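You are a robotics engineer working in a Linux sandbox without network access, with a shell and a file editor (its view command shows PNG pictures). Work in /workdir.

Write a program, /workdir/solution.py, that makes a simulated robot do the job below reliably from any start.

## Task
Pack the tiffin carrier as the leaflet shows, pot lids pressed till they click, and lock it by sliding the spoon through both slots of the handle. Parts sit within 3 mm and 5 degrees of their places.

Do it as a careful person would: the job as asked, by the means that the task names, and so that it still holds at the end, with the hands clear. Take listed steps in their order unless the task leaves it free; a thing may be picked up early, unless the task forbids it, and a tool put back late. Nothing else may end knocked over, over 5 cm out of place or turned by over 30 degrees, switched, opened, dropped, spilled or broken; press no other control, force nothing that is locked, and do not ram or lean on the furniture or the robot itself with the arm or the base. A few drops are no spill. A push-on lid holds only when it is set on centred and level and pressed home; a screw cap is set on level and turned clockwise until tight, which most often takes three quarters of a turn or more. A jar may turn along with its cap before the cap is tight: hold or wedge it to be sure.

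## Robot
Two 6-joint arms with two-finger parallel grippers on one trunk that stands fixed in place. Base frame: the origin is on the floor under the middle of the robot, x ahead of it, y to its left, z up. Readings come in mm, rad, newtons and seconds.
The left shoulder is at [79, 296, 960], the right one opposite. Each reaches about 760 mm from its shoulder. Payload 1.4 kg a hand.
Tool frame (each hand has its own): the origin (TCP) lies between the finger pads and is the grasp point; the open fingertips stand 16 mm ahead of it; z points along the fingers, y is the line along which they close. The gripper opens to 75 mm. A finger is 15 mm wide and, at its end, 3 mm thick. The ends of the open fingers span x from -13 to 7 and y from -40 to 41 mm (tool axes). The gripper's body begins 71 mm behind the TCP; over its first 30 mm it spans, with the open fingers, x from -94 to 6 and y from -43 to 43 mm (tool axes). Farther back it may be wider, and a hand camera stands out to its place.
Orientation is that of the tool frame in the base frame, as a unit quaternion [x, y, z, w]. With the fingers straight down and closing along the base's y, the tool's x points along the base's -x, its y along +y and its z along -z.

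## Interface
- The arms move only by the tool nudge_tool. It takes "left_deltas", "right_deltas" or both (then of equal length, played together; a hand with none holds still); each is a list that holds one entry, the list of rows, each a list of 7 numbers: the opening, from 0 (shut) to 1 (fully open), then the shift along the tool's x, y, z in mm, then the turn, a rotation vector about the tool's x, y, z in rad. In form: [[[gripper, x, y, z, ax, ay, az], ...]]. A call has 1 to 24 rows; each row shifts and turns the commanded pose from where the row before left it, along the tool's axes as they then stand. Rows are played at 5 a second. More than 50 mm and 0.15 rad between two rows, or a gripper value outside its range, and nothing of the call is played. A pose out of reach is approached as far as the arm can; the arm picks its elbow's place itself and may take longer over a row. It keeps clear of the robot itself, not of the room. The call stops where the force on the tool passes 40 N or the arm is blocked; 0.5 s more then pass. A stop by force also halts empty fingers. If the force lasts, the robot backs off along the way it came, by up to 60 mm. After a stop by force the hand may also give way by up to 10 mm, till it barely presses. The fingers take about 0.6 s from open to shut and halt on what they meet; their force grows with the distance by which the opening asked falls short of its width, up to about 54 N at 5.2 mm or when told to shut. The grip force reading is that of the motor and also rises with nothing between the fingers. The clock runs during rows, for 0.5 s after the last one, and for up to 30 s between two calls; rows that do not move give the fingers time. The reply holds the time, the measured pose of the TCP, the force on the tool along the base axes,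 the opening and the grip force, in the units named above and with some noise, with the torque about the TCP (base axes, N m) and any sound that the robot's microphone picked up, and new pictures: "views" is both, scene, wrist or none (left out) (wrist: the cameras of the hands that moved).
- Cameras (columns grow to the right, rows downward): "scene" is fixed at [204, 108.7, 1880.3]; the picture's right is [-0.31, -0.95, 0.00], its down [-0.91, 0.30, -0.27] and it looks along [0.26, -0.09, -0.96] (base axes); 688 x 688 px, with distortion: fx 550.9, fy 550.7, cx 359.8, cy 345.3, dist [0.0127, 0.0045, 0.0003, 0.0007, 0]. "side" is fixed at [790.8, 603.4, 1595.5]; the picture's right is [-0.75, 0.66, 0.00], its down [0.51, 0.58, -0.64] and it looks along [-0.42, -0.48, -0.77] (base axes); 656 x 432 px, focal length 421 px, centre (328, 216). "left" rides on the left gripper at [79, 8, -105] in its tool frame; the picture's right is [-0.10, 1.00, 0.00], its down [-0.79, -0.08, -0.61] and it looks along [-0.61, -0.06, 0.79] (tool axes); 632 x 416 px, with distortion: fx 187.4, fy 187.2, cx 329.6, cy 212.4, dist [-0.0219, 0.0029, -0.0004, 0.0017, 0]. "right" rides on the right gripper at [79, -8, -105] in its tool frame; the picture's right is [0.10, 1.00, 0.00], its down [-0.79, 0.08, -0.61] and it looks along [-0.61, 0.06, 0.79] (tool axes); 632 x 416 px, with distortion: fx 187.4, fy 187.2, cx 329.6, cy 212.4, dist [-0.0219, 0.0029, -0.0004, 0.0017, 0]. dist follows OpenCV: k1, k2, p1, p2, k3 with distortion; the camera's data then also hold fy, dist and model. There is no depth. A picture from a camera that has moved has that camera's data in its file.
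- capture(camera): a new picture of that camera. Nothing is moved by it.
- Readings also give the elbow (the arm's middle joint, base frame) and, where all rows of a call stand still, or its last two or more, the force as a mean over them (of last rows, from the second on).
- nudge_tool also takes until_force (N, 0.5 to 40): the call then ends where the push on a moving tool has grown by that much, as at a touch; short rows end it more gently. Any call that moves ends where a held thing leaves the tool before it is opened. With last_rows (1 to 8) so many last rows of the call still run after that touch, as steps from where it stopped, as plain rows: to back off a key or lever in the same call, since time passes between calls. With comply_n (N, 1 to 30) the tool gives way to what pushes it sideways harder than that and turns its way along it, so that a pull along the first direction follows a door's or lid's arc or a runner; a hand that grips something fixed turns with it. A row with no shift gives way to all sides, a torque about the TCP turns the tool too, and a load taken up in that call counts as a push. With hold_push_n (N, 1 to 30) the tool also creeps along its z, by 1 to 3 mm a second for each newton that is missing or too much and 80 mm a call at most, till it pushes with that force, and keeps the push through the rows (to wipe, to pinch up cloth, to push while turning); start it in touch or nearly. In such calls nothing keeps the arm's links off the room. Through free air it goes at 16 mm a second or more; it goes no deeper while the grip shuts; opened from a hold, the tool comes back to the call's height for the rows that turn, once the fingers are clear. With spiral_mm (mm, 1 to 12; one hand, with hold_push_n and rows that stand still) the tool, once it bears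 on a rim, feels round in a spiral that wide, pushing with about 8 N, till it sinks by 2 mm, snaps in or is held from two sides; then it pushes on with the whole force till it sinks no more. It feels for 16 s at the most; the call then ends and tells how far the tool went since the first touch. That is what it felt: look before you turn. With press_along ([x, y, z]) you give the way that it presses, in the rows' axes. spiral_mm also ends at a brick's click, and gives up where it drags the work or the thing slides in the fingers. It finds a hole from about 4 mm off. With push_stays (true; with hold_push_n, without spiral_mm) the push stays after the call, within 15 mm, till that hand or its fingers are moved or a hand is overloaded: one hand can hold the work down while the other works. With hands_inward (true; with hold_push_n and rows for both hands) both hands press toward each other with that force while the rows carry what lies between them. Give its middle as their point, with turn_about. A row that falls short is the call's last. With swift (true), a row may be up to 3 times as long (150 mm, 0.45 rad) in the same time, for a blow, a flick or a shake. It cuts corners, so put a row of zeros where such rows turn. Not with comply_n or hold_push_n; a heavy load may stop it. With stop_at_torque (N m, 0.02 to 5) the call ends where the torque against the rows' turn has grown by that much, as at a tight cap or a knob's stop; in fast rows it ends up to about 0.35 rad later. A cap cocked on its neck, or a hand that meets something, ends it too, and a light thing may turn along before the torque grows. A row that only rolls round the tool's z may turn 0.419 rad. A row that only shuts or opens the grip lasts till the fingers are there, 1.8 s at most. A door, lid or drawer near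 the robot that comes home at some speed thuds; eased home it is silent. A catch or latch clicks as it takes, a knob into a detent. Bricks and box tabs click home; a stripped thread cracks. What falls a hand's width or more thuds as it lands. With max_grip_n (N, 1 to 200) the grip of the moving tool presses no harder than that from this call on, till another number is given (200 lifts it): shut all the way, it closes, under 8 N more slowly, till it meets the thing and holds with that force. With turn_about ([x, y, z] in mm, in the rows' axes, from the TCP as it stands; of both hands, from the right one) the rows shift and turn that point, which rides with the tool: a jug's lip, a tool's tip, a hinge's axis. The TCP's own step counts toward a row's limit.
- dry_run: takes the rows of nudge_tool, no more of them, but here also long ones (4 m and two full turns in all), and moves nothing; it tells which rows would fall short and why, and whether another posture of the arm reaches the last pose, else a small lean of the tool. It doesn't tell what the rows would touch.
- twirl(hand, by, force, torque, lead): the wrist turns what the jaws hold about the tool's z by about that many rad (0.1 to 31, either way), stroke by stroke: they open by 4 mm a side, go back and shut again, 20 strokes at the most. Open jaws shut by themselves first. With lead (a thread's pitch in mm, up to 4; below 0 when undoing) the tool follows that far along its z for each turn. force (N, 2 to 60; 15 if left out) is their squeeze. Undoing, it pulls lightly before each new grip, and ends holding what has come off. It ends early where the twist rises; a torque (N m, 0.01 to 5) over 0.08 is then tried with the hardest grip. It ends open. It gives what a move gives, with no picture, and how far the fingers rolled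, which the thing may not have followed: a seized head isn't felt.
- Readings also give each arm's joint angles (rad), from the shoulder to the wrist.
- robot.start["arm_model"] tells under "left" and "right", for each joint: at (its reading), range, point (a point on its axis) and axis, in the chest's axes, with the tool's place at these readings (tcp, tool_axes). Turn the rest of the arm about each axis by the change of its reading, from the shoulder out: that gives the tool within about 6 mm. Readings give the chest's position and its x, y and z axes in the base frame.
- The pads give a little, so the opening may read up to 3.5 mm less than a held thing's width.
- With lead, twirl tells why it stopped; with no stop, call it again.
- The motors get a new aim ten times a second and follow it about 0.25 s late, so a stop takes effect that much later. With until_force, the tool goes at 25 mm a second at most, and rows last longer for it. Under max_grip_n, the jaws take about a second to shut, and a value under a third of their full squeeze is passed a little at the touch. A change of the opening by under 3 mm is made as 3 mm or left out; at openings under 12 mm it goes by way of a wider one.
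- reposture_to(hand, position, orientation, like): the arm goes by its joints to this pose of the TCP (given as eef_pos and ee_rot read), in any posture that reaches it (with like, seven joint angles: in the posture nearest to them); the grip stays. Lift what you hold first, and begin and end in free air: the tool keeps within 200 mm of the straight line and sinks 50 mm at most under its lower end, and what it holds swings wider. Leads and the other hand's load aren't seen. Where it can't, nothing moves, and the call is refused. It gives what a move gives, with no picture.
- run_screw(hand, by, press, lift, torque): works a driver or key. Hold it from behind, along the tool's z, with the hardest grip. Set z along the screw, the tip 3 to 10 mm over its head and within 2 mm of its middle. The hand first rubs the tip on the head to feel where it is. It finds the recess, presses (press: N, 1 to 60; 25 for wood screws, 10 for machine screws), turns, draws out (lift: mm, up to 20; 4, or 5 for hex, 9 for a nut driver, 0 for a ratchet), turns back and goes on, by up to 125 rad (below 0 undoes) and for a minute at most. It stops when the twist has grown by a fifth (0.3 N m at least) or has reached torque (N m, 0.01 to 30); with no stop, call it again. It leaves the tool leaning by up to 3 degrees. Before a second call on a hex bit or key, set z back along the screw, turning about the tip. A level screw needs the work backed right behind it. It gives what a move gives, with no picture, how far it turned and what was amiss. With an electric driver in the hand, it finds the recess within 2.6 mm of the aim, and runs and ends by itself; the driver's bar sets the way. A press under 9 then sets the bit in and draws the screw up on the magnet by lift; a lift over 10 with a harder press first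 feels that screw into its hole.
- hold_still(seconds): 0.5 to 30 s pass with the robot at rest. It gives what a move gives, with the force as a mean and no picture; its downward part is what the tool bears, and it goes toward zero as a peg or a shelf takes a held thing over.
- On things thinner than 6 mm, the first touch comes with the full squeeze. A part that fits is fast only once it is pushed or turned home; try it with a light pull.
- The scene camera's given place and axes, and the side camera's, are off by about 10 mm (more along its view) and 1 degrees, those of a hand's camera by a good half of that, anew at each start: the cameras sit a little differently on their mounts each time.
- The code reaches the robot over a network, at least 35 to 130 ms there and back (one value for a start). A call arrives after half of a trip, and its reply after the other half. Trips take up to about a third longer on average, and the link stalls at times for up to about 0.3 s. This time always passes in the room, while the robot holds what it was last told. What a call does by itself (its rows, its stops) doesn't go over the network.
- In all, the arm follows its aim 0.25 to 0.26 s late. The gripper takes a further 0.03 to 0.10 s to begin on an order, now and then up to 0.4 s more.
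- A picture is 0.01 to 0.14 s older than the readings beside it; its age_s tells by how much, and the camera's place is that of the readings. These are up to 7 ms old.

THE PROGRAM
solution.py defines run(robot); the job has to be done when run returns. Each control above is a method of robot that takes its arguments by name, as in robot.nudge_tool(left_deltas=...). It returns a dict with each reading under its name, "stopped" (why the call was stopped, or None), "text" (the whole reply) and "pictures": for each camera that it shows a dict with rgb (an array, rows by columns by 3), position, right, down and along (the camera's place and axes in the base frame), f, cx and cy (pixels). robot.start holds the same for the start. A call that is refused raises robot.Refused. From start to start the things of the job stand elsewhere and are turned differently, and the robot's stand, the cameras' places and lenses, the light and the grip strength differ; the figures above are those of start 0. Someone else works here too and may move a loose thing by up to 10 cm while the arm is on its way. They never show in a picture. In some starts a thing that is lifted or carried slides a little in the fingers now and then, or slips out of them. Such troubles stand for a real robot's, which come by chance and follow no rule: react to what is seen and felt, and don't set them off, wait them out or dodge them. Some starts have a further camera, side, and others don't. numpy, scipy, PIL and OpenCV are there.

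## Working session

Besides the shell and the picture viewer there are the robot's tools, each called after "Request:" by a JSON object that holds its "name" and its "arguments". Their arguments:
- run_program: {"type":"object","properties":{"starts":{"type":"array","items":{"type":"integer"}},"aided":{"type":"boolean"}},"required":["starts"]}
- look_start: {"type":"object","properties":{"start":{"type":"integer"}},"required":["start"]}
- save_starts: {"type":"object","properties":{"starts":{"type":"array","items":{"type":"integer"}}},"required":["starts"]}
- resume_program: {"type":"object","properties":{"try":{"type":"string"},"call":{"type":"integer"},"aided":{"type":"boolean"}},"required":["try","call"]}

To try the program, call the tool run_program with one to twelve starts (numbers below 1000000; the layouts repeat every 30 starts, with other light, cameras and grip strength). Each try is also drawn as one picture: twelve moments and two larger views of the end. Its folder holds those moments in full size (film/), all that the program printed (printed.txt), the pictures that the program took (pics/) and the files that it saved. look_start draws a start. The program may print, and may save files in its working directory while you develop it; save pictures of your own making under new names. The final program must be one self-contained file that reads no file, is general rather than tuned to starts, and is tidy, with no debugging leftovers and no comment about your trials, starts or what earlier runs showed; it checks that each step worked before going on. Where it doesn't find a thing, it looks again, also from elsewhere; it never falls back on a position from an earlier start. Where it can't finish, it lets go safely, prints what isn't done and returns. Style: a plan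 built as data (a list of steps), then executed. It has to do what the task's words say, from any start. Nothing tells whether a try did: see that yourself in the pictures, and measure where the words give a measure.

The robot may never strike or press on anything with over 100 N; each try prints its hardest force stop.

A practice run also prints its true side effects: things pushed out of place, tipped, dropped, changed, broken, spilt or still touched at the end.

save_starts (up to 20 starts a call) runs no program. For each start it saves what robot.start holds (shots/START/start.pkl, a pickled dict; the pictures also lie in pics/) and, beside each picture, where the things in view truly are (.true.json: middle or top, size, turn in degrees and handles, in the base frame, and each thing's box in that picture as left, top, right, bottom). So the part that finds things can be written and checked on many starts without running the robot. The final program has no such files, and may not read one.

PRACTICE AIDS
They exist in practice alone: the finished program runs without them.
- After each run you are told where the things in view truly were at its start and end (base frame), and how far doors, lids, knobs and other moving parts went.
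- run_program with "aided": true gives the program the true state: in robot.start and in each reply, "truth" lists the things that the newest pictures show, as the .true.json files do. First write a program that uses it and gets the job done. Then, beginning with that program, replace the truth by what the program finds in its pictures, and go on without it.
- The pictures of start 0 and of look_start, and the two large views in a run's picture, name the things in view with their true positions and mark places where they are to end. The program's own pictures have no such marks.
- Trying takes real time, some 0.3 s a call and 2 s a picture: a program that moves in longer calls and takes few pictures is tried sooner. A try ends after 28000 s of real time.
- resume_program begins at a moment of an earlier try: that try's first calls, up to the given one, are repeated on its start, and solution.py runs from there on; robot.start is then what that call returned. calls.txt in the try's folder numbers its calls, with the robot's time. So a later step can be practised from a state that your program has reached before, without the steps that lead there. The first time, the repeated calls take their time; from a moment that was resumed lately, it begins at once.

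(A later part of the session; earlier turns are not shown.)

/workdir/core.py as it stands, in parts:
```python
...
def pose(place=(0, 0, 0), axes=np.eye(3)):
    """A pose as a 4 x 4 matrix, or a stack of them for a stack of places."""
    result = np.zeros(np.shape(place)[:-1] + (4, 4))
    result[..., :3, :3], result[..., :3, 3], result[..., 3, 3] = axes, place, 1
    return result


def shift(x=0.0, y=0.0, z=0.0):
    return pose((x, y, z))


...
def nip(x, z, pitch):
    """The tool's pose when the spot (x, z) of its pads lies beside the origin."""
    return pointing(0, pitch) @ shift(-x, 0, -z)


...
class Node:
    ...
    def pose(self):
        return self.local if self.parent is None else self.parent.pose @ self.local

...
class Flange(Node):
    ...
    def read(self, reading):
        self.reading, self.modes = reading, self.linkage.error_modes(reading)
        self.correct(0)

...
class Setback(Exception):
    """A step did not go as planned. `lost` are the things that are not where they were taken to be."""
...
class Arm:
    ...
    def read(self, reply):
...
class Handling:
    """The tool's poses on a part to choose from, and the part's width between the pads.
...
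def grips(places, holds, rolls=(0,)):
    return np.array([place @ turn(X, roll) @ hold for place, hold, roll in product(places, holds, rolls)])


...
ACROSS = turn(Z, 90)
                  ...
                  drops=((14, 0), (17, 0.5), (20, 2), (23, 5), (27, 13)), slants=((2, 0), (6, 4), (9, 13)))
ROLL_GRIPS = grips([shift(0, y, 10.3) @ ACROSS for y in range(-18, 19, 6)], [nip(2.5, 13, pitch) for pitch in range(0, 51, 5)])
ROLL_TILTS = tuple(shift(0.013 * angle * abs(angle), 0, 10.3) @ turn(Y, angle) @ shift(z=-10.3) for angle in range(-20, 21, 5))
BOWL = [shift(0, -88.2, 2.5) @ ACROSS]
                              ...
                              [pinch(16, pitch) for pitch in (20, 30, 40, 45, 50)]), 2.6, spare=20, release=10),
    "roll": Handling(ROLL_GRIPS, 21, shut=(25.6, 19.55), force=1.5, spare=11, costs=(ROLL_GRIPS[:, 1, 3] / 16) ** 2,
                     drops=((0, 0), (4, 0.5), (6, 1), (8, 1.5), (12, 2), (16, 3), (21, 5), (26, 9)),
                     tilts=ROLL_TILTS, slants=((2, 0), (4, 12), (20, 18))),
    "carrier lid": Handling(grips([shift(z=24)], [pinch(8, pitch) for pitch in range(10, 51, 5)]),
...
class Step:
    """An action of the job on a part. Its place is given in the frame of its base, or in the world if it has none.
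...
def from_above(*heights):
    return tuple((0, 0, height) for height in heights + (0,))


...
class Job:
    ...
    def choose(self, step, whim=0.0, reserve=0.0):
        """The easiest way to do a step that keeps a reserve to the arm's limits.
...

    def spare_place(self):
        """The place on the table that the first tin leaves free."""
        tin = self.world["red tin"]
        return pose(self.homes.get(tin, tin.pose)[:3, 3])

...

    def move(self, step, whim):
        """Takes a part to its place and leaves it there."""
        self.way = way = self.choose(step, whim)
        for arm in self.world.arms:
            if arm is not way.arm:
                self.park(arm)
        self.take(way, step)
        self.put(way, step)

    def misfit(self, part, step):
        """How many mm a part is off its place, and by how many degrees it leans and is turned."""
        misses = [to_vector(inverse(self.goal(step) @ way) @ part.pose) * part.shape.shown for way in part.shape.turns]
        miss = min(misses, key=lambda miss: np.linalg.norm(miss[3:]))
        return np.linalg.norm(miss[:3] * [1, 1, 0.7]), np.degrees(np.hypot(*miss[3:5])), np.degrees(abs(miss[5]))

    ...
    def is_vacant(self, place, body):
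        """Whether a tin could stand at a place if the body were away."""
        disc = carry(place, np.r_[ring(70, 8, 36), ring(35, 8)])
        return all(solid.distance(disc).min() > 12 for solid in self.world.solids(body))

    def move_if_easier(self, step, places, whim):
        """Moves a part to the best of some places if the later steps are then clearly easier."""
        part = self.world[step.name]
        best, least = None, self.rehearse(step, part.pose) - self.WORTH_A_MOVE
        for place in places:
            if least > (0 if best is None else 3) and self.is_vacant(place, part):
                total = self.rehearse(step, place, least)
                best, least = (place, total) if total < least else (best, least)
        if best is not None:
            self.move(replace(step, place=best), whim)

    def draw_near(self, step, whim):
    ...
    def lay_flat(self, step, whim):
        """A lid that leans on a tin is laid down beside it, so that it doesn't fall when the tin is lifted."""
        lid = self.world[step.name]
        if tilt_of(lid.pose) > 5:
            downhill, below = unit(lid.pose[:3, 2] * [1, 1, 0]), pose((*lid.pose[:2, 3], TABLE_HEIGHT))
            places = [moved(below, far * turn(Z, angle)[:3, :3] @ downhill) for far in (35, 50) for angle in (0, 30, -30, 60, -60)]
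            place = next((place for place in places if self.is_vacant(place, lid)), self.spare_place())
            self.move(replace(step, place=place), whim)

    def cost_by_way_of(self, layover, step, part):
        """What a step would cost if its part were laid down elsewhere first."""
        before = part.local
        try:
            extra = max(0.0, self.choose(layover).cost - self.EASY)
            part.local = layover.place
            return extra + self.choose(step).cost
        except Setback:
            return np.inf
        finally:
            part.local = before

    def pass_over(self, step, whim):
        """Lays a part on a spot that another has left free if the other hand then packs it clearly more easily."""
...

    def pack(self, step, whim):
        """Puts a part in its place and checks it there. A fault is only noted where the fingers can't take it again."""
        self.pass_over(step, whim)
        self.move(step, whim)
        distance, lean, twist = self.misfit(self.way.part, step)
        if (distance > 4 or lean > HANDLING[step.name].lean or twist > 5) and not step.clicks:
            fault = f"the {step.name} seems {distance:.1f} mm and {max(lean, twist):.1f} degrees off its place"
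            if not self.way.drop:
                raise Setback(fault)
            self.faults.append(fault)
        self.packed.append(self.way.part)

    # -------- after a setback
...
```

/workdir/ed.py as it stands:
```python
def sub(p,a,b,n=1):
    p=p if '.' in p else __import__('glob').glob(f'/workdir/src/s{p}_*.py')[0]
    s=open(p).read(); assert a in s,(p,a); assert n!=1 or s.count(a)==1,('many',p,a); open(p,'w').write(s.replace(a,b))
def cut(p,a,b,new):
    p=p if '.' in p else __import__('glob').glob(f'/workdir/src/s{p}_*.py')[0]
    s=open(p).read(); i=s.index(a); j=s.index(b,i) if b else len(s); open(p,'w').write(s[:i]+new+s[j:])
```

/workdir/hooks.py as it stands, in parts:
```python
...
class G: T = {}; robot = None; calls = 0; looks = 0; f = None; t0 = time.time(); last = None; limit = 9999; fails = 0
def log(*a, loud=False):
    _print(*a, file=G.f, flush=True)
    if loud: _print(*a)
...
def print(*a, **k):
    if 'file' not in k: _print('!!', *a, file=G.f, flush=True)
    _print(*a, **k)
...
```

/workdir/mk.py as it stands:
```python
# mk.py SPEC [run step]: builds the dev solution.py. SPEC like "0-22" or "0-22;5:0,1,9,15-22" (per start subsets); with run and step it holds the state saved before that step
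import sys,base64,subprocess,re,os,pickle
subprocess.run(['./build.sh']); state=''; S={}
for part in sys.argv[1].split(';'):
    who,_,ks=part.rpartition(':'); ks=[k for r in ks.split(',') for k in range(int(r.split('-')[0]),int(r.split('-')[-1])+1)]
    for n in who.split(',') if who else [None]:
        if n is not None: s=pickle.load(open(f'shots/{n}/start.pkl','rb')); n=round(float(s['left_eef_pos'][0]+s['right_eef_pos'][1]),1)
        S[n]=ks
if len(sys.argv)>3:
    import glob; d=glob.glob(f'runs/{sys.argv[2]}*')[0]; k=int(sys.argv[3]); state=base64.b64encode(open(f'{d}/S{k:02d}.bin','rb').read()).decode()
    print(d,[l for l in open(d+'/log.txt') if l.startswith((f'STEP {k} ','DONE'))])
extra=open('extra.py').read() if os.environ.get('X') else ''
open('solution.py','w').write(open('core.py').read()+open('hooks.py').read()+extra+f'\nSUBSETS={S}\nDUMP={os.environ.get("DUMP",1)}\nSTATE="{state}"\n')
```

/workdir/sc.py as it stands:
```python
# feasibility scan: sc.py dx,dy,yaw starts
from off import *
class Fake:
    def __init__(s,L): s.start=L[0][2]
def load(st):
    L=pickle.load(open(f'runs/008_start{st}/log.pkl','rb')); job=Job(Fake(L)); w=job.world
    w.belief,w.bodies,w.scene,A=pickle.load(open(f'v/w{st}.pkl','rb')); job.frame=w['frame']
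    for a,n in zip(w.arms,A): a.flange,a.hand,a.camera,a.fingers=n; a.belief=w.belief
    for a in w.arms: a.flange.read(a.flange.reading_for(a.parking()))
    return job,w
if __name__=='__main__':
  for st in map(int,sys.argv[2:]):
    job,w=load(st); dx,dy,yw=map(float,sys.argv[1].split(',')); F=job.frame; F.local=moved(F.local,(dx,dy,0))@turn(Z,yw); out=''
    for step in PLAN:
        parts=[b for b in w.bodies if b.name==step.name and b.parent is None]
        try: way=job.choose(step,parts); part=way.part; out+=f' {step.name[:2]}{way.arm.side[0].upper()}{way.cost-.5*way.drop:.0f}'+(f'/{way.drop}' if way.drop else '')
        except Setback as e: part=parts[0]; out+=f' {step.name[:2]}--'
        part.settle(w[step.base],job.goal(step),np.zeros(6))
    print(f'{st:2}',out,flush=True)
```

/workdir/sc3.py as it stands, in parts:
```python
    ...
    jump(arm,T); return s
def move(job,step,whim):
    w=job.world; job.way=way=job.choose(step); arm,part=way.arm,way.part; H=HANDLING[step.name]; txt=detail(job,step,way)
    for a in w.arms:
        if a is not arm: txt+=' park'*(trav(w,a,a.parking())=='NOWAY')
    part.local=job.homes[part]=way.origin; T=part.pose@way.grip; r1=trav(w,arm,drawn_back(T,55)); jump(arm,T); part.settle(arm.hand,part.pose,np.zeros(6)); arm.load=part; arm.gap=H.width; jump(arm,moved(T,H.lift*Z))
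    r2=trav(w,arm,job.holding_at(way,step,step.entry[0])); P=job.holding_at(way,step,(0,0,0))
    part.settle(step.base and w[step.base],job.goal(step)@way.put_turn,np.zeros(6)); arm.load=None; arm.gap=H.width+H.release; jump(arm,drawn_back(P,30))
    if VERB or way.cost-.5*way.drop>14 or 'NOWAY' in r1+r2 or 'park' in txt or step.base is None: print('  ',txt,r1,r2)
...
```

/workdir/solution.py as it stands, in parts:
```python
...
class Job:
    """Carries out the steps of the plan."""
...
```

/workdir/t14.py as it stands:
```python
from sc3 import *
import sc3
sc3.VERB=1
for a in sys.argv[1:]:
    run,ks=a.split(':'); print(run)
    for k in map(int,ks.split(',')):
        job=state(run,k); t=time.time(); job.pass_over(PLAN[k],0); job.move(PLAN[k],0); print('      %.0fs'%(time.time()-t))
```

```bash
cd /workdir && export OMP_NUM_THREADS=1 && python3 - <<'E'
from ed import *
sub('9','''ROLL_GRIPS = grips([shift(0, y, 10.3) @ ACROSS for y in range(-18, 19, 6)], [nip(2.5, 13, pitch) for pitch in range(0, 51, 5)])
''','''ROLL_SPOTS, ROLL_HOLDS = np.arange(-18, 19, 6), [nip(2.5, 13, pitch) for pitch in range(0, 51, 5)]
''')
sub('9','''    "roll": Handling(ROLL_GRIPS, 21, shut=(25.6, 19.55), force=1.5, spare=11, costs=(ROLL_GRIPS[:, 1, 3] / 16) ** 2,
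                     drops=((0, 0), (4, 0.5), (6, 1), (8, 1.5), (12, 2), (16, 3), (21, 5), (26, 9)),
                     tilts=ROLL_TILTS, slants=((2, 0), (4, 12), (20, 18))),''',
'''    "roll": Handling(grips([shift(0, y, 10.3) @ ACROSS for y in ROLL_SPOTS], ROLL_HOLDS), 21, shut=(25.6, 19.55), force=1.5,
                     spare=11, drops=((0, 0), (4, 0.5), (6, 1), (8, 1.5), (12, 2), (16, 3), (21, 5), (26, 9)),
                     tilts=ROLL_TILTS, slants=((2, 0), (4, 12), (20, 18)), costs=np.repeat(ROLL_SPOTS ** 2 / 160, len(ROLL_HOLDS))),''')
cut('9','    def cost_by_way_of','    def pack(self','')
sub('9','''        self.pass_over(step, whim)
        self.move(step, whim)
        distance, lean, twist = self.misfit(self.way.part, step)
''','''        way = self.choose(step, whim)
        layover = self.layover(way, step)
        if layover:
            self.move(self.choose(layover, whim), layover)
            way = self.choose(step, whim)
        self.move(way, step)
        distance, lean, twist = self.misfit(way.part, step)
''')
sub('9','''            if not self.way.drop:
                raise Setback(fault)
            self.faults.append(fault)
        self.packed.append(self.way.part)
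''','''            if not way.drop:
                raise Setback(fault)
            self.faults.append(fault)
        self.packed.append(way.part)
''')
sub('9','''    def move(self, step, whim):
        """Takes a part to its place and leaves it there."""
        self.way = way = self.choose(step, whim)
''','''    def move(self, way, step):
        """Takes a part to its place and leaves it there."""
        self.way = way
''')
sub('9','''            self.move(replace(step, place=best), whim)
''','''            step = replace(step, place=best)
            self.move(self.choose(step, whim), step)
''')
sub('9','''            place = next((place for place in places if self.is_vacant(place, lid)), self.spare_place())
            self.move(replace(step, place=place), whim)
''','''            step = replace(step, place=next((place for place in places if self.is_vacant(place, lid)), self.spare_place()))
            self.move(self.choose(step, whim), step)
''')
sub('9','''    def spare_place(self):''','''    def layover(self, way, step):
        """A step that passes a part which is hard to drop in to the other hand, by a spot that a pot has left free."""
        if way.cost < self.HARD or not way.drop or way.part.parent is not None:
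            return None
        part, before, best, least = way.part, way.part.local, None, way.cost - self.WORTH_A_MOVE
        for place in [pose(self.homes[body][:3, 3]) for body in self.packed if body.name.startswith("pot")]:
            layover = Step("pack", step.name, None, place, from_above(55, 12))
            if self.is_vacant(place, part):
                with suppress(Setback):
                    cost = max(0.0, self.choose(layover).cost - self.EASY)
                    part.local = place
                    cost += self.choose(step).cost
                    best, least = (layover, cost) if cost < least else (best, least)
                part.local = before
        return best

    def spare_place(self):''')
E
head -24 src/s1*.py; cat hooks.py | grep -n "move\|choose\|take" ; cat build.sh
```

```text
"""Packs the tiffin carrier as its leaflet shows and locks it with the spoon.

Every part is known by its shape. The program finds the parts in its pictures, keeps one estimate of
where they, the hands and the cameras truly are, and works through PLAN step by step. Lengths are in mm.
"""
from collections import defaultdict
from dataclasses import dataclass, replace
from functools import cached_property, lru_cache, partial
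from itertools import permutations, product

import cv2
import numpy as np
from scipy.sparse.csgraph import dijkstra
from scipy.spatial.transform import Rotation

# ---------------------------------------------------------------- geometry

X, Y, Z = np.eye(3)
STILL = np.eye(4)[None]


def pose(place=(0, 0, 0), axes=np.eye(3)):
    """A pose as a 4 x 4 matrix, or a stack of them for a stack of places."""
    result = np.zeros(np.shape(place)[:-1] + (4, 4))
78:def a_choose(way, job, step, *a, **k):
81:wrap(Job, 'choose', a_choose)
#!/bin/bash
# core.py = the final program; with an argument, solution.py = core + dev hooks
cd /workdir
cat src/s[0-9]*.py | python3 -c "import sys; print(sys.stdin.read().rstrip())" > core.py
if [ "$1" = final ]; then cp core.py solution.py; elif [ -n "$1" ]; then cat core.py "$@" > solution.py; fi
```

```bash
cd /workdir && export OMP_NUM_THREADS=1 && sed -i 's/^from dataclasses import dataclass, replace/from contextlib import suppress\nfrom dataclasses import dataclass, replace/' src/s1*.py && sed -n 72,100p hooks.py | cut -c1-260; sed -i 's/^def move(job,step,whim):/def move(job,way,step):/; s/job.way=way=job.choose(step); arm,part/job.way=way; arm,part/' sc3.py; sed -i 's/job.pass_over(PLAN\[k\],0); job.move(PLAN\[k\],0)/job.pack(PLAN[k],0)/' t14.py; ./build.sh; python3 t14.py 037_start153:13,17 037_start151:17; wc -l core.py; awk 'length>135' core.py | wc -l; python3 -m pyflakes core.py 2>&1 | head; grep -n "#" core.py | grep -v "# ---" | cut -c1-170
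```

```text
wrap(Job, 'watch', None, lambda job, arm, *b, **k: setattr(G, 'focus', b))
wrap(World, 'locate', None, lambda w, s, p: log(' locate', [b.name for b in s] if len(s) < 9 else 'all', len(p)))
def describe(T):
    z = T[:3, 2]; y = T[:3, 1]; h = np.degrees(np.arctan2(-y[0], y[1])); zz = inverse(turn(Z, h))[:3, :3] @ z
    return 'h%.0f p%.0f r%.0f' % (h, np.degrees(np.arcsin(zz[0])), np.degrees(np.arcsin(y[2])))
G.quiet = False
def a_choose(way, job, step, *a, **k):
    if G.quiet: return
    log(f' WAY {step.name} {way.arm.side} cost {way.cost:.1f} drop {way.drop} from', way.part.pose[:3, 3], 'pick', describe(way.origin @ way.grip), 'put', describe(job.goal(step) @ way.put_turn @ way.grip), 'grip', way.grip[:3, 3])
wrap(Job, 'choose', a_choose)
def a_reh(r, job, place, limit): log(' REHEARSE', v(six(place)), '%.1f' % r, 'cpu %.0f' % time.process_time())
_reh = Job.rehearse
def rehearse(job, step, place, limit=np.inf):
    G.quiet = True; r = _reh(job, step, place, limit); G.quiet = False; a_reh(r, job, place, limit); return r
Job.rehearse = rehearse
wrap(Job, 'misfit', lambda r, job, part, step: log('  MISFIT', part.name, v(r), v(six(inverse(job.goal(step)) @ part.pose))))
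def print(*a, **k):
    if 'file' not in k: _print('!!', *a, file=G.f, flush=True)
    _print(*a, **k)
def tpose(t): return pose(t['centre']) @ turn(Z, t['yaw'])
def report(job, step):
    F = job.frame.pose; txt = ''
    log('  FRAME', v(six(F)), *[f'| {b.name} {v(six(inverse(F) @ b.pose))} {true_of(b)}' for b in job.packed][-2:])
    truth = (G.last or {}).get('truth') or ()
    if step.action != 'pack' or not job.packed or not truth: return
    b = job.packed[-1]; ref = [t for t in truth if t['name'] == ('red tin' if step.name.startswith('pot') or step.name == 'green tin' else 'green tin')]
    mine = [t for t in truth if t['name'] == TN.get(b.name, b.name)]
    if mine and ref:
        t = min(mine, key=lambda t: np.linalg.norm(t['centre'] - b.pose[:3, 3])); R = pose(ref[0]['centre']) @ turn(Z, (ref[0]['yaw'] + 180) % 180 - 90)
037_start153
   orange  r c3 d0 h0 p35 r0 r25 c6 > h40 p35 r0 r64 c29.6 [17, 23, 18] [30]
   orange  l c13 d20 h-60 p45 r5 r35 c6 > h-84 p45 r4 r17 c2.0 [30, 13] [21, 20, 14]
      14s
   roll r c28 d8 h-89 p45 r-0 r23 c6 > h75 p44 r-15 r15 c2.3 [30] [21, 20]
      3s
037_start151
   roll r c16 d21 h-89 p45 r0 r33 c6 > h73 p46 r0 r14 c4.7 [19, 23] [30, 19]
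      1s
2054 core.py
1
python3.13: No module named pyflakes
286:# Each part's origin is the middle of its underside; y runs from strap to strap.
445:# Cuts through a finger: z, x of its back edge, its thickness. Its front edge is straight.
516:# Ranges of log(red / green), log(green / blue) and log(brightness / the picture's median).
717:    # How far the arm may differ from its readings: base shift and tilt, joint zeros, sag, link lengths.
1248:# The things, in the order in which they are sought, and how many there are of each.
```

```bash
cd /workdir && cat > t15.py <<'E'
import ast,re,collections
src=open('core.py').read(); t=ast.parse(src)
names=set()
for n in ast.walk(t):
    if isinstance(n,(ast.FunctionDef,ast.ClassDef)): names.add(n.name)
    if isinstance(n,ast.Assign):
        for x in ast.walk(n.targets[0]):
            if isinstance(x,ast.Name) and x.id.isupper(): names.add(x.id)
            if isinstance(x,ast.Attribute): names.add(x.attr)
    if isinstance(n,(ast.Import,ast.ImportFrom)):
        for a in n.names: names.add((a.asname or a.name).split('.')[0])
print([n for n in names if len(re.findall(r'\b'+n+r'\b',src))<2])
print(re.findall(r'.*\b(?:trial|start \d|earlier run|debug|open\(|truth|pickle)\b.*',src))
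E
python3 t15.py; cat src/s5*.py | head -230
```

```text
['__getitem__']
[]
# ---------------------------------------------------------------- where things truly are

def doubt(across, up, tilt, yaw):
    """Standard deviations of a pose, from mm and degrees."""
    return np.r_[across, across, up, np.radians([tilt, tilt, yaw])]


class Belief:
    """The joint uncertainty of all estimated poses (a Kalman filter's covariance)."""

    def __init__(self):
        self.covariance = np.zeros((0, 0))
        self.nodes = []

    def enter(self, node, sizes):
        start = len(self.covariance)
        self.covariance = np.pad(self.covariance, (0, len(sizes)))
        self.nodes.append(node)
        node.slot = slice(start, start + len(sizes))
        self.loosen(node, np.diag(sizes))

    def loosen(self, node, motions, keep=1.0):
        """Keeps that share of a node's error and adds a fresh one, made of the motions in a matrix's columns."""
        self.covariance[node.slot] *= keep
        self.covariance[:, node.slot] *= keep
        self.covariance[node.slot, node.slot] += motions @ motions.T

    def correct(self, change):
        for node in self.nodes:
            node.correct(change[node.slot])

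    def snapshot(self):
        return self.covariance.copy(), [dict(vars(node)) for node in self.nodes]

    def restore(self, snapshot):
        self.covariance = snapshot[0].copy()
        for node, fields in zip(self.nodes, snapshot[1]):
            vars(node).update(fields)

    def jacobian(self, node):
        """How a node twists in the world with each of the estimated numbers."""
        result = np.zeros((6, len(self.covariance)))
        while node is not None:
            result[:, node.slot] = node.twists()
            node = node.parent
        return result


class Node:
    """A frame whose pose in its parent is estimated."""

    def __init__(self, belief, parent, local, sizes):
        self.parent, self.local = parent, local
        belief.enter(self, sizes)

    @property
    def pose(self):
        return self.local if self.parent is None else self.parent.pose @ self.local

    def twists(self):
        return adjoint(self.pose)

    def correct(self, change):
        self.local = self.local @ from_vector(change)

    def rides_on(self, other):
        return self is other or (self.parent is not None and self.parent.rides_on(other))


class Flange(Node):
    """Where an arm's tool stands, going by its reading and by the errors learned of that arm."""

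    def __init__(self, belief, linkage, reading):
        self.linkage, self.errors = linkage, np.zeros(len(linkage.ERROR_SIZES))
        super().__init__(belief, None, reading, linkage.ERROR_SIZES)
        self.read(reading)

    def read(self, reading):
        self.reading, self.modes = reading, self.linkage.error_modes(reading)
        self.correct(0)

    def offset(self, modes):
        centre = pose(self.linkage.wrist)
        return centre @ from_vector(modes @ self.errors) @ inverse(centre)

    def correct(self, change):
        self.errors = self.errors + change
        self.local = self.reading @ self.offset(self.modes)

    def twists(self):
        return adjoint(self.reading @ pose(self.linkage.wrist)) @ self.modes

    def reading_for(self, target):
        """The reading at which the tool truly stands at the target."""
        reading = target @ inverse(self.offset(self.modes))
        for _ in range(2):
            reading = target @ inverse(self.offset(self.linkage.error_modes(reading)))
        return reading


class Body(Node):
    """A node with a shape. After a look, `seen` is the length of its edges in view, `support` how well they fit."""

    def __init__(self, belief, name, shape, parent=None):
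        super().__init__(belief, parent, np.eye(4), np.zeros(6))
        self.belief, self.name, self.own_shape = belief, name, shape
        self.seen, self.support, self.colour = 0.0, 0.0, None

    @property
    def in_hand(self):
        return self.parent is not None and not isinstance(self.parent, Body)

    @property
    def shape(self):
        return self.own_shape.gripped if self.in_hand else self.own_shape

    def loosen(self, sizes, keep=1.0):
        self.belief.loosen(self, np.diag(sizes * self.shape.shown), keep)

    def may_have_moved(self, factor):
        """Allows for what can happen to the body between two looks, times a factor."""
        if self.parent is None:
            self.loosen(min(factor, max(3, self.shape.radius / 5)) * doubt(1.5, 0.1, 0.1, 0.8))
        elif not self.in_hand:
            self.loosen(factor * doubt(0.3, 0.1, 0.1, 0.2))
        elif self.shape.globes:
            self.belief.loosen(self, factor * self.shape.slack * adjoint(inverse(self.local))[:, :3] * [0.7, 0.2, 0.7])
        else:
            in_the_jaws = adjoint(inverse(self.local)) * np.r_[1, 0.4, 1, np.radians([1, 2, 1])]
            self.belief.loosen(self, factor * self.shape.slack * self.shape.shown[:, None] * in_the_jaws)

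    def settle(self, parent, frame, sizes):
        """Takes the body to be at that pose in the world, and to ride on the parent from now on."""
        self.parent, self.local = parent, frame if parent is None else inverse(parent.pose) @ frame
        self.loosen(sizes, keep=0)

    def shows_well(self):
        return self.seen > 40 and self.support > 0.28 and (self.colour is None or self.colour > 0.35)

    def is_missing(self):
        """Whether the last picture had a good view of a loose body's place and showed nothing of it there."""
        in_view = self.parent is None and self.shape.radius > 0 and self.seen > max(110, 4 * self.shape.radius)
        return in_view and self.support < 0.15 and (self.colour is None or self.colour < 0.3)

    def solids(self):
        frame = self.pose
        return [solid.placed(frame) for solid in self.shape.solids]


class Sighting:
    """Brings the belief into line with the edges in one picture."""

    EDGE_WEIGHT = 0.35
    LEAST_SUPPORT = 0.22

    def __init__(self, belief, picture, camera, bodies, fingers=None):
        self.belief, self.picture, self.camera = belief, picture, camera
        self.bodies, self.fingers = bodies + [fingers] * (fingers is not None), fingers
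        self.change = np.zeros(len(belief.covariance))
        self.random = np.random.default_rng(0)
        self.edges = {}

    def apply(self, change):
        self.belief.correct(change)
        self.change += change
        self.picture.pose = self.camera.pose

    def pick_edges(self):
        """Keeps, of each body, the edge points that the camera can see."""
        self.picture.pose = self.camera.pose
        eye = self.picture.pose[:3, 3]
        solids = [solid for body in self.bodies for solid in body.solids()]
        outlines = [body.shape.outline(carry(inverse(body.pose), eye)) for body in self.bodies]
        owner = np.concatenate([np.full(len(points), k) for k, (points, _) in enumerate(outlines)])
        points = np.concatenate([carry(body.pose, points) for body, (points, _) in zip(self.bodies, outlines)])
        shown = self.picture.shows(points) | np.array([body is self.fingers for body in self.bodies])[owner]
        shown[shown] = ~hidden_by(solids, eye, points[shown])
        self.edges = {body: (points[shown[owner == k]], spans[shown[owner == k]])
                      for k, (body, (points, spans)) in enumerate(zip(self.bodies, outlines))
                      if shown[owner == k].sum() >= 6}
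        return solids

    def linearise(self, body):
        """Pixels, normals and weights of a body's edge points, their flow, and the twist that drives it."""
        points, spans = self.edges[body]
        frame = body.pose
        points = carry(frame, points)
        flow = self.picture.flow(points)
        tangents = np.einsum("nij,nj->ni", flow[..., :3], spans @ frame[:3, :3].T)
        weights = np.minimum(np.linalg.norm(tangents, axis=1) / 3, 1)
        twist = self.belief.jacobian(body) - self.belief.jacobian(self.camera)
        return self.picture.project(points), unit(tangents[:, ::-1] * [1, -1]), weights, flow, twist

    def search(self, bodies, covariance):
        """Tries many poses of the bodies within their doubt and moves to the best. Returns the doubt left."""
        parts = [self.linearise(body) for body in bodies if body in self.edges]
        if not parts:
            return covariance
        pixels, normals, weights = (np.concatenate([part[k] for part in parts]) for k in range(3))
        slopes = np.concatenate([flow @ twist for *_, flow, twist in parts])
        chosen = evenly(weights, 300)
        pixels, normals, slopes = pixels[chosen], normals[chosen], slopes[chosen]
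        flat = slopes.reshape(2 * len(chosen), -1)
        values, vectors = np.linalg.eigh(covariance)
        root = vectors * np.sqrt(np.maximum(values, 0))
        _, sizes, ways = np.linalg.svd(flat @ root, full_matrices=False)
        modes, sizes = root @ ways[:6].T, sizes[:6] / np.sqrt(len(chosen)) + 1e-6
        if sizes[0] < 0.7:
            return covariance
        moves, best, width = (flat @ modes).T, np.zeros((1, 6)), np.full(6, 1.4)
        for sigma in [s for s in (8, 4, 2) if s < sizes[0]] + [1, 1]:
            tries = best[self.random.integers(len(best), size=1500)] + self.random.normal(size=(1500, 6)) * width
            tries[:len(best)], tries[-1] = best, 0
            scores = self.picture.edge_score(pixels + (tries @ moves).reshape(len(tries), -1, 2), normals, sigma)
            merit = scores.mean(1) - dot(tries, tries) * 0.15 / (weights.sum() + 10)
            best, width = tries[np.argsort(-merit)[:20]], np.minimum(0.7, 0.5 * sigma / sizes)
        self.apply(modes @ best[0])
        return covariance - (modes * (sizes ** 2 / (sizes ** 2 + 0.1))) @ modes.T

    def refine(self, bodies, sigmas):
        """Draws the bodies' edges to the nearest ones in the picture. Returns the covariance after that."""
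        prior = posterior = self.belief.covariance
        bodies = [body for body in bodies if body in self.edges]
        for sigma in sigmas if bodies else ():
            information, pull = np.zeros_like(prior), np.zeros(len(prior))
            for body in bodies:
                pixels, normals, weights, flow, twist = self.linearise(body)
                offsets, clear = self.picture.edges_across(pixels, normals, int(2.5 * sigma + 1))
                near = clear * np.exp(-0.5 * (offsets / sigma) ** 2)
                total = near.sum(1)
```

```bash
cd /workdir && export OMP_NUM_THREADS=1 && python3 - <<'E'
s=open('hooks.py').read()
s=s.replace("Job.rehearse = rehearse\n","""Job.rehearse = rehearse
_lay = Job.layover
def layover(job, way, step):
    G.quiet = True; r = _lay(job, way, step); G.quiet = False
    if r: log(' LAYOVER', r.place[:3, 3], loud=True)
    return r
Job.layover = layover
""")
open('hooks.py','w').write(s)
E
./build.sh && python3 mk.py 0-22 && tail -4 solution.py
```

```text
SUBSETS={None: [0, 1, 2, 3, 4, 5, 6, 7, 8, 9, 10, 11, 12, 13, 14, 15, 16, 17, 18, 19, 20, 21, 22]}
DUMP=1
STATE=""
```

Request:
{"name": "run_program", "arguments": {"starts": [180,181,183,187,189,190,193], "aided": true}}

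```text
start 180: the program ran to its end; ended at 919 s after 605 calls; force stops 0; side effects: none; picture: runs/040_start180/film.png
truly, at the start (base frame, mm): red tin middle [420.0, 445.0, 787.0], turned -90.0 degrees; chutney pot middle [370.0, -65.0, 776.0], turned 0.0 degrees; chutney pot middle [370.0, -135.0, 776.0], turned -90.0 degrees; chutney pot middle [370.0, -205.0, 776.0], turned -90.0 degrees; pitha roll middle [343.0, -290.0, 769.0], turned -90.0 degrees; cross divider middle [550.0, -90.0, 777.0], turned 0.0 degrees; orange laddoo middle [520.0, -217.0, 777.0], turned 0.0 degrees; white coconut laddoo middle [520.0, -287.0, 777.0], turned 0.0 degrees; green tin middle [580.0, 445.0, 787.0], turned -90.0 degrees; orange laddoo middle [590.0, -217.0, 777.0], turned 0.0 degrees; pitha roll middle [395.0, -290.0, 769.0], turned -90.0 degrees; pitha roll middle [447.0, -290.0, 769.0], turned -90.0 degrees; white coconut laddoo middle [590.0, -287.0, 777.0], turned 0.0 degrees; carrier lid middle [553.0, 308.0, 791.0], turned 0.0 degrees; carrier handle middle [410.0, 100.0, 798.0], turned -90.0 degrees; locking spoon middle [325.0, 78.0, 775.0], turned -90.0 degrees
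truly, at the end (base frame, mm): red tin middle [500.0, 76.0, 791.0], turned -105.0 degrees; chutney pot middle [477.0, 53.0, 784.0], turned 12.0 degrees; chutney pot middle [492.0, 108.0, 784.0], turned -94.0 degrees; chutney pot middle [532.0, 68.0, 784.0], turned -46.0 degrees; pitha roll middle [467.0, 86.0, 878.0], turned -105.0 degrees; cross divider middle [500.0, 78.0, 836.0], turned -16.0 degrees; orange laddoo middle [509.0, 111.0, 836.0], turned 23.0 degrees; white coconut laddoo middle [533.0, 67.0, 835.0], turned 15.0 degrees; green tin middle [499.0, 77.0, 842.0], turned -106.0 degrees; orange laddoo middle [489.0, 44.0, 835.0], turned 26.0 degrees; pitha roll middle [499.0, 79.0, 878.0], turned -105.0 degrees; pitha roll middle [534.0, 69.0, 878.0], turned -105.0 degrees; white coconut laddoo middle [467.0, 87.0, 836.0], turned 86.0 degrees; carrier lid middle [501.0, 77.0, 925.0], turned -20.0 degrees; carrier handle middle [499.0, 78.0, 968.0], turned 74.0 degrees; locking spoon middle [495.0, 62.0, 938.0], turned -106.0 degrees
carrier lid: the fingers missed the carrier lid
orange laddoo: the orange laddoo is not where it was
 LAYOVER [444.1 -58.  759. ]
DONE call 605

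start 181: the program ran to its end; ended at 745 s after 549 calls; force stops 0; side effects: none; picture: runs/040_start181/film.png
truly, at the start (base frame, mm): red tin middle [470.0, 295.0, 787.0], turned -90.0 degrees; chutney pot middle [420.0, -215.0, 776.0], turned 0.0 degrees; chutney pot middle [420.0, -285.0, 776.0], turned -90.0 degrees; chutney pot middle [420.0, -355.0, 776.0], turned -90.0 degrees; pitha roll middle [393.0, -440.0, 769.0], turned -90.0 degrees; cross divider middle [600.0, -240.0, 777.0], turned 0.0 degrees; orange laddoo middle [570.0, -367.0, 777.0], turned 0.0 degrees; white coconut laddoo middle [570.0, -437.0, 777.0], turned 0.0 degrees; green tin middle [630.0, 295.0, 787.0], turned -90.0 degrees; orange laddoo middle [640.0, -367.0, 777.0], turned 0.0 degrees; pitha roll middle [445.0, -440.0, 769.0], turned -90.0 degrees; pitha roll middle [497.0, -440.0, 769.0], turned -90.0 degrees; white coconut laddoo middle [640.0, -437.0, 777.0], turned 0.0 degrees; carrier lid middle [600.0, 136.0, 771.0], turned -1.0 degrees; carrier handle middle [460.0, -50.0, 798.0], turned -90.0 degrees; locking spoon middle [375.0, -72.0, 775.0], turned -90.0 degrees
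truly, at the end (base frame, mm): red tin middle [553.0, -65.0, 791.0], turned -112.0 degrees; chutney pot middle [549.0, -32.0, 784.0], turned 85.0 degrees; chutney pot middle [526.0, -86.0, 784.0], turned -34.0 degrees; chutney pot middle [584.0, -77.0, 784.0], turned -149.0 degrees; pitha roll middle [586.0, -78.0, 878.0], turned 67.0 degrees; cross divider middle [553.0, -65.0, 836.0], turned -24.0 degrees; orange laddoo middle [567.0, -33.0, 835.0], turned 43.0 degrees; white coconut laddoo middle [584.0, -79.0, 836.0], turned 15.0 degrees; green tin middle [552.0, -66.0, 842.0], turned -114.0 degrees; orange laddoo middle [536.0, -94.0, 837.0], turned -27.0 degrees; pitha roll middle [553.0, -65.0, 878.0], turned 67.0 degrees; pitha roll middle [522.0, -53.0, 878.0], turned 67.0 degrees; white coconut laddoo middle [522.0, -51.0, 836.0], turned -6.0 degrees; carrier lid middle [552.0, -65.0, 926.0], turned -6.0 degrees; carrier handle middle [553.0, -66.0, 968.0], turned -113.0 degrees; locking spoon middle [546.0, -81.0, 938.0], turned -114.0 degrees
DONE call 549

start 183: the program ran to its end; ended at 890 s after 674 calls; force stops 0; side effects: none; picture: runs/040_start183/film.png
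truly, at the start (base frame, mm): red tin middle [470.0, 395.0, 787.0], turned -90.0 degrees; chutney pot middle [420.0, -115.0, 776.0], turned 0.0 degrees; chutney pot middle [420.0, -185.0, 776.0], turned -90.0 degrees; chutney pot middle [420.0, -255.0, 776.0], turned -90.0 degrees; pitha roll middle [393.0, -340.0, 769.0], turned -90.0 degrees; cross divider middle [600.0, -140.0, 777.0], turned 0.0 degrees; orange laddoo middle [570.0, -267.0, 777.0], turned 0.0 degrees; white coconut laddoo middle [570.0, -337.0, 777.0], turned 0.0 degrees; green tin middle [630.0, 397.0, 787.0], turned -90.0 degrees; orange laddoo middle [640.0, -267.0, 777.0], turned 0.0 degrees; pitha roll middle [445.0, -340.0, 769.0], turned -90.0 degrees; pitha roll middle [497.0, -340.0, 769.0], turned -90.0 degrees; white coconut laddoo middle [640.0, -337.0, 777.0], turned 0.0 degrees; carrier lid middle [593.0, 262.0, 791.0], turned -11.0 degrees; carrier handle middle [460.0, 50.0, 798.0], turned -90.0 degrees; locking spoon middle [375.0, 28.0, 775.0], turned -90.0 degrees
truly, at the end (base frame, mm): red tin middle [543.0, 26.0, 791.0], turned -104.0 degrees; chutney pot middle [520.0, 2.0, 784.0], turned -39.0 degrees; chutney pot middle [576.0, 18.0, 784.0], turned -53.0 degrees; chutney pot middle [534.0, 58.0, 784.0], turned -108.0 degrees; pitha roll middle [509.0, 33.0, 878.0], turned 76.0 degrees; cross divider middle [543.0, 26.0, 836.0], turned -13.0 degrees; orange laddoo middle [551.0, 59.0, 835.0], turned 66.0 degrees; white coconut laddoo middle [578.0, 18.0, 836.0], turned 17.0 degrees; green tin middle [543.0, 26.0, 842.0], turned -103.0 degrees; orange laddoo middle [536.0, -7.0, 837.0], turned 17.0 degrees; pitha roll middle [544.0, 26.0, 878.0], turned 76.0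 degrees; pitha roll middle [576.0, 19.0, 878.0], turned 76.0 degrees; white coconut laddoo middle [509.0, 34.0, 836.0], turned -13.0 degrees; carrier lid middle [543.0, 26.0, 926.0], turned 28.0 degrees; carrier handle middle [543.0, 25.0, 968.0], turned -103.0 degrees; locking spoon middle [539.0, 11.0, 938.0], turned -104.0 degrees
 LAYOVER [ 392.1 -173.6  758.9]
DONE call 674

start 187: the program ran to its end; ended at 814 s after 593 calls; force stops 0; side effects: none; picture: runs/040_start187/film.png
truly, at the start (base frame, mm): red tin middle [420.0, 395.0, 787.0], turned -90.0 degrees; chutney pot middle [370.0, -115.0, 776.0], turned 0.0 degrees; chutney pot middle [370.0, -185.0, 776.0], turned -90.0 degrees; chutney pot middle [370.0, -255.0, 776.0], turned -90.0 degrees; pitha roll middle [343.0, -340.0, 769.0], turned -90.0 degrees; cross divider middle [550.0, -140.0, 777.0], turned 0.0 degrees; orange laddoo middle [520.0, -267.0, 777.0], turned 0.0 degrees; white coconut laddoo middle [520.0, -337.0, 777.0], turned 0.0 degrees; green tin middle [580.0, 398.0, 787.0], turned -90.0 degrees; orange laddoo middle [590.0, -267.0, 777.0], turned 0.0 degrees; pitha roll middle [395.0, -340.0, 769.0], turned -90.0 degrees; pitha roll middle [447.0, -340.0, 769.0], turned -90.0 degrees; white coconut laddoo middle [590.0, -337.0, 777.0], turned 0.0 degrees; carrier lid middle [551.0, 259.0, 771.0], turned -5.0 degrees; carrier handle middle [410.0, 50.0, 798.0], turned -90.0 degrees; locking spoon middle [325.0, 28.0, 775.0], turned -90.0 degrees
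truly, at the end (base frame, mm): red tin middle [506.0, 19.0, 791.0], turned -106.0 degrees; chutney pot middle [483.0, -5.0, 784.0], turned -27.0 degrees; chutney pot middle [498.0, 51.0, 784.0], turned -96.0 degrees; chutney pot middle [538.0, 10.0, 784.0], turned -27.0 degrees; pitha roll middle [475.0, 26.0, 878.0], turned 76.0 degrees; cross divider middle [505.0, 17.0, 836.0], turned -15.0 degrees; orange laddoo middle [498.0, -16.0, 837.0], turned 44.0 degrees; white coconut laddoo middle [539.0, 8.0, 836.0], turned -17.0 degrees; green tin middle [506.0, 18.0, 842.0], turned -106.0 degrees; orange laddoo middle [515.0, 50.0, 835.0], turned 75.0 degrees; pitha roll middle [509.0, 18.0, 878.0], turned 75.0 degrees; pitha roll middle [540.0, 10.0, 878.0], turned 75.0 degrees; white coconut laddoo middle [473.0, 28.0, 836.0], turned -6.0 degrees; carrier lid middle [508.0, 19.0, 926.0], turned -50.0 degrees; carrier handle middle [506.0, 18.0, 968.0], turned -105.0 degrees; locking spoon middle [502.0, 1.0, 938.0], turned -106.0 degrees
DONE call 593

start 189: the program ran to its end; ended at 837 s after 604 calls; force stops 0; side effects: none; picture: runs/040_start189/film.png
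truly, at the start (base frame, mm): red tin middle [470.0, 345.0, 787.0], turned -90.0 degrees; chutney pot middle [420.0, -165.0, 776.0], turned 0.0 degrees; chutney pot middle [420.0, -235.0, 776.0], turned -90.0 degrees; chutney pot middle [420.0, -305.0, 776.0], turned -90.0 degrees; pitha roll middle [393.0, -390.0, 769.0], turned -90.0 degrees; cross divider middle [600.0, -190.0, 777.0], turned 0.0 degrees; orange laddoo middle [570.0, -317.0, 777.0], turned 0.0 degrees; white coconut laddoo middle [570.0, -387.0, 777.0], turned 0.0 degrees; green tin middle [630.0, 346.0, 787.0], turned -90.0 degrees; orange laddoo middle [640.0, -317.0, 777.0], turned 0.0 degrees; pitha roll middle [445.0, -390.0, 769.0], turned -90.0 degrees; pitha roll middle [497.0, -390.0, 769.0], turned -90.0 degrees; white coconut laddoo middle [640.0, -387.0, 777.0], turned 0.0 degrees; carrier lid middle [586.0, 210.0, 771.0], turned -4.0 degrees; carrier handle middle [460.0, 0.0, 798.0], turned -90.0 degrees; locking spoon middle [375.0, -22.0, 775.0], turned -90.0 degrees
truly, at the end (base frame, mm): red tin middle [548.0, -20.0, 791.0], turned -106.0 degrees; chutney pot middle [524.0, -43.0, 784.0], turned -26.0 degrees; chutney pot middle [581.0, -30.0, 784.0], turned -175.0 degrees; chutney pot middle [541.0, 12.0, 784.0], turned -111.0 degrees; pitha roll middle [517.0, -13.0, 878.0], turned 74.0 degrees; cross divider middle [548.0, -21.0, 836.0], turned -18.0 degrees; orange laddoo middle [558.0, 12.0, 835.0], turned 55.0 degrees; white coconut laddoo middle [582.0, -31.0, 836.0], turned -14.0 degrees; green tin middle [548.0, -21.0, 842.0], turned -107.0 degrees; orange laddoo middle [539.0, -54.0, 837.0], turned 27.0 degrees; pitha roll middle [550.0, -21.0, 878.0],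 turned 74.0 degrees; pitha roll middle [582.0, -31.0, 878.0], turned 73.0 degrees; white coconut laddoo middle [515.0, -12.0, 836.0], turned -4.0 degrees; carrier lid middle [550.0, -21.0, 926.0], turned -49.0 degrees; carrier handle middle [549.0, -22.0, 968.0], turned -107.0 degrees; locking spoon middle [545.0, -37.0, 938.0], turned -106.0 degrees
 LAYOVER [ 515.4 -172.7  759.2]
DONE call 604

start 190: the program ran to its end; ended at 1004 s after 741 calls; force stops 0; side effects: none; picture: runs/040_start190/film.png
truly, at the start (base frame, mm): red tin middle [470.0, 395.0, 787.0], turned -90.0 degrees; chutney pot middle [420.0, -115.0, 776.0], turned 0.0 degrees; chutney pot middle [420.0, -185.0, 776.0], turned -90.0 degrees; chutney pot middle [420.0, -255.0, 776.0], turned -90.0 degrees; pitha roll middle [393.0, -340.0, 769.0], turned -90.0 degrees; cross divider middle [600.0, -140.0, 777.0], turned 0.0 degrees; orange laddoo middle [570.0, -267.0, 777.0], turned 0.0 degrees; white coconut laddoo middle [570.0, -337.0, 777.0], turned 0.0 degrees; green tin middle [630.0, 395.0, 787.0], turned -90.0 degrees; orange laddoo middle [640.0, -267.0, 777.0], turned 0.0 degrees; pitha roll middle [445.0, -340.0, 769.0], turned -90.0 degrees; pitha roll middle [497.0, -340.0, 769.0], turned -90.0 degrees; white coconut laddoo middle [640.0, -337.0, 777.0], turned 0.0 degrees; carrier lid middle [603.0, 246.0, 771.0], turned -3.0 degrees; carrier handle middle [460.0, 50.0, 798.0], turned -90.0 degrees; locking spoon middle [375.0, 28.0, 775.0], turned -90.0 degrees
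truly, at the end (base frame, mm): red tin middle [552.0, 27.0, 791.0], turned -105.0 degrees; chutney pot middle [584.0, 18.0, 784.0], turned -47.0 degrees; chutney pot middle [544.0, 59.0, 784.0], turned -120.0 degrees; pitha roll middle [519.0, 36.0, 878.0], turned 75.0 degrees; cross divider middle [552.0, 27.0, 836.0], turned -15.0 degrees; orange laddoo middle [560.0, 61.0, 836.0], turned 65.0 degrees; white coconut laddoo middle [586.0, 18.0, 835.0], turned 14.0 degrees; green tin middle [551.0, 28.0, 842.0], turned -105.0 degrees; orange laddoo middle [542.0, -5.0, 835.0], turned 15.0 degrees; pitha roll middle [551.0, 27.0, 878.0], turned 74.0 degrees; pitha roll middle [585.0, 18.0, 878.0], turned 75.0 degrees; white coconut laddoo middle [518.0, 37.0, 836.0], turned -6.0 degrees; carrier lid middle [550.0, 27.0, 925.0], turned -19.0 degrees; carrier handle middle [550.0, 27.0, 968.0], turned -106.0 degrees; locking spoon middle [546.0, 12.0, 938.0], turned -106.0 degrees; yellow tin middle [551.0, 27.0, 892.0], turned -105.0 degrees
pot: the yellow tin has been moved
pot lid: the pot lid does not go in
divider: the right arm was stopped: stopped in row 4 (right hand): the held thing left the tool; the commanded pose is now the measured one
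 LAYOVER [ 492.6 -122.   759.1]
DONE call 741

start 193: the program ran to its end; ended at 861 s after 607 calls; force stops 0; side effects: none; picture: runs/040_start193/film.png
truly, at the start (base frame, mm): red tin middle [470.0, 245.0, 787.0], turned -90.0 degrees; chutney pot middle [420.0, -265.0, 776.0], turned 0.0 degrees; chutney pot middle [420.0, -335.0, 776.0], turned -90.0 degrees; chutney pot middle [420.0, -405.0, 776.0], turned -90.0 degrees; pitha roll middle [393.0, -490.0, 769.0], turned -90.0 degrees; cross divider middle [600.0, -290.0, 777.0], turned 0.0 degrees; orange laddoo middle [570.0, -417.0, 777.0], turned 0.0 degrees; white coconut laddoo middle [570.0, -487.0, 777.0], turned 0.0 degrees; green tin middle [631.0, 247.0, 787.0], turned -90.0 degrees; orange laddoo middle [640.0, -417.0, 777.0], turned 0.0 degrees; pitha roll middle [445.0, -490.0, 769.0], turned -90.0 degrees; pitha roll middle [497.0, -490.0, 769.0], turned -90.0 degrees; white coconut laddoo middle [640.0, -487.0, 777.0], turned 0.0 degrees; carrier lid middle [599.0, 111.0, 791.0], turned 0.0 degrees; carrier handle middle [460.0, -100.0, 798.0], turned -90.0 degrees; locking spoon middle [375.0, -122.0, 775.0], turned -90.0 degrees
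truly, at the end (base frame, mm): red tin middle [548.0, -83.0, 791.0], turned -107.0 degrees; chutney pot middle [581.0, -92.0, 784.0], turned -81.0 degrees; chutney pot middle [524.0, -106.0, 784.0], turned -22.0 degrees; chutney pot middle [541.0, -50.0, 784.0], turned -92.0 degrees; pitha roll middle [516.0, -73.0, 878.0], turned 73.0 degrees; cross divider middle [550.0, -84.0, 836.0], turned -17.0 degrees; orange laddoo middle [558.0, -50.0, 835.0], turned 93.0 degrees; white coconut laddoo middle [582.0, -93.0, 836.0], turned 13.0 degrees; green tin middle [549.0, -83.0, 842.0], turned -107.0 degrees; orange laddoo middle [536.0, -115.0, 836.0], turned -38.0 degrees; pitha roll middle [548.0, -83.0, 878.0], turned 73.0 degrees; pitha roll middle [581.0, -92.0, 878.0], turned 72.0 degrees; white coconut laddoo middle [514.0, -72.0, 835.0], turned -1.0 degrees; carrier lid middle [547.0, -82.0, 925.0], turned -8.0 degrees; carrier handle middle [544.0, -82.0, 969.0], turned -107.0 degrees; locking spoon middle [542.0, -101.0, 939.0], turned -107.0 degrees
DONE call 607
```

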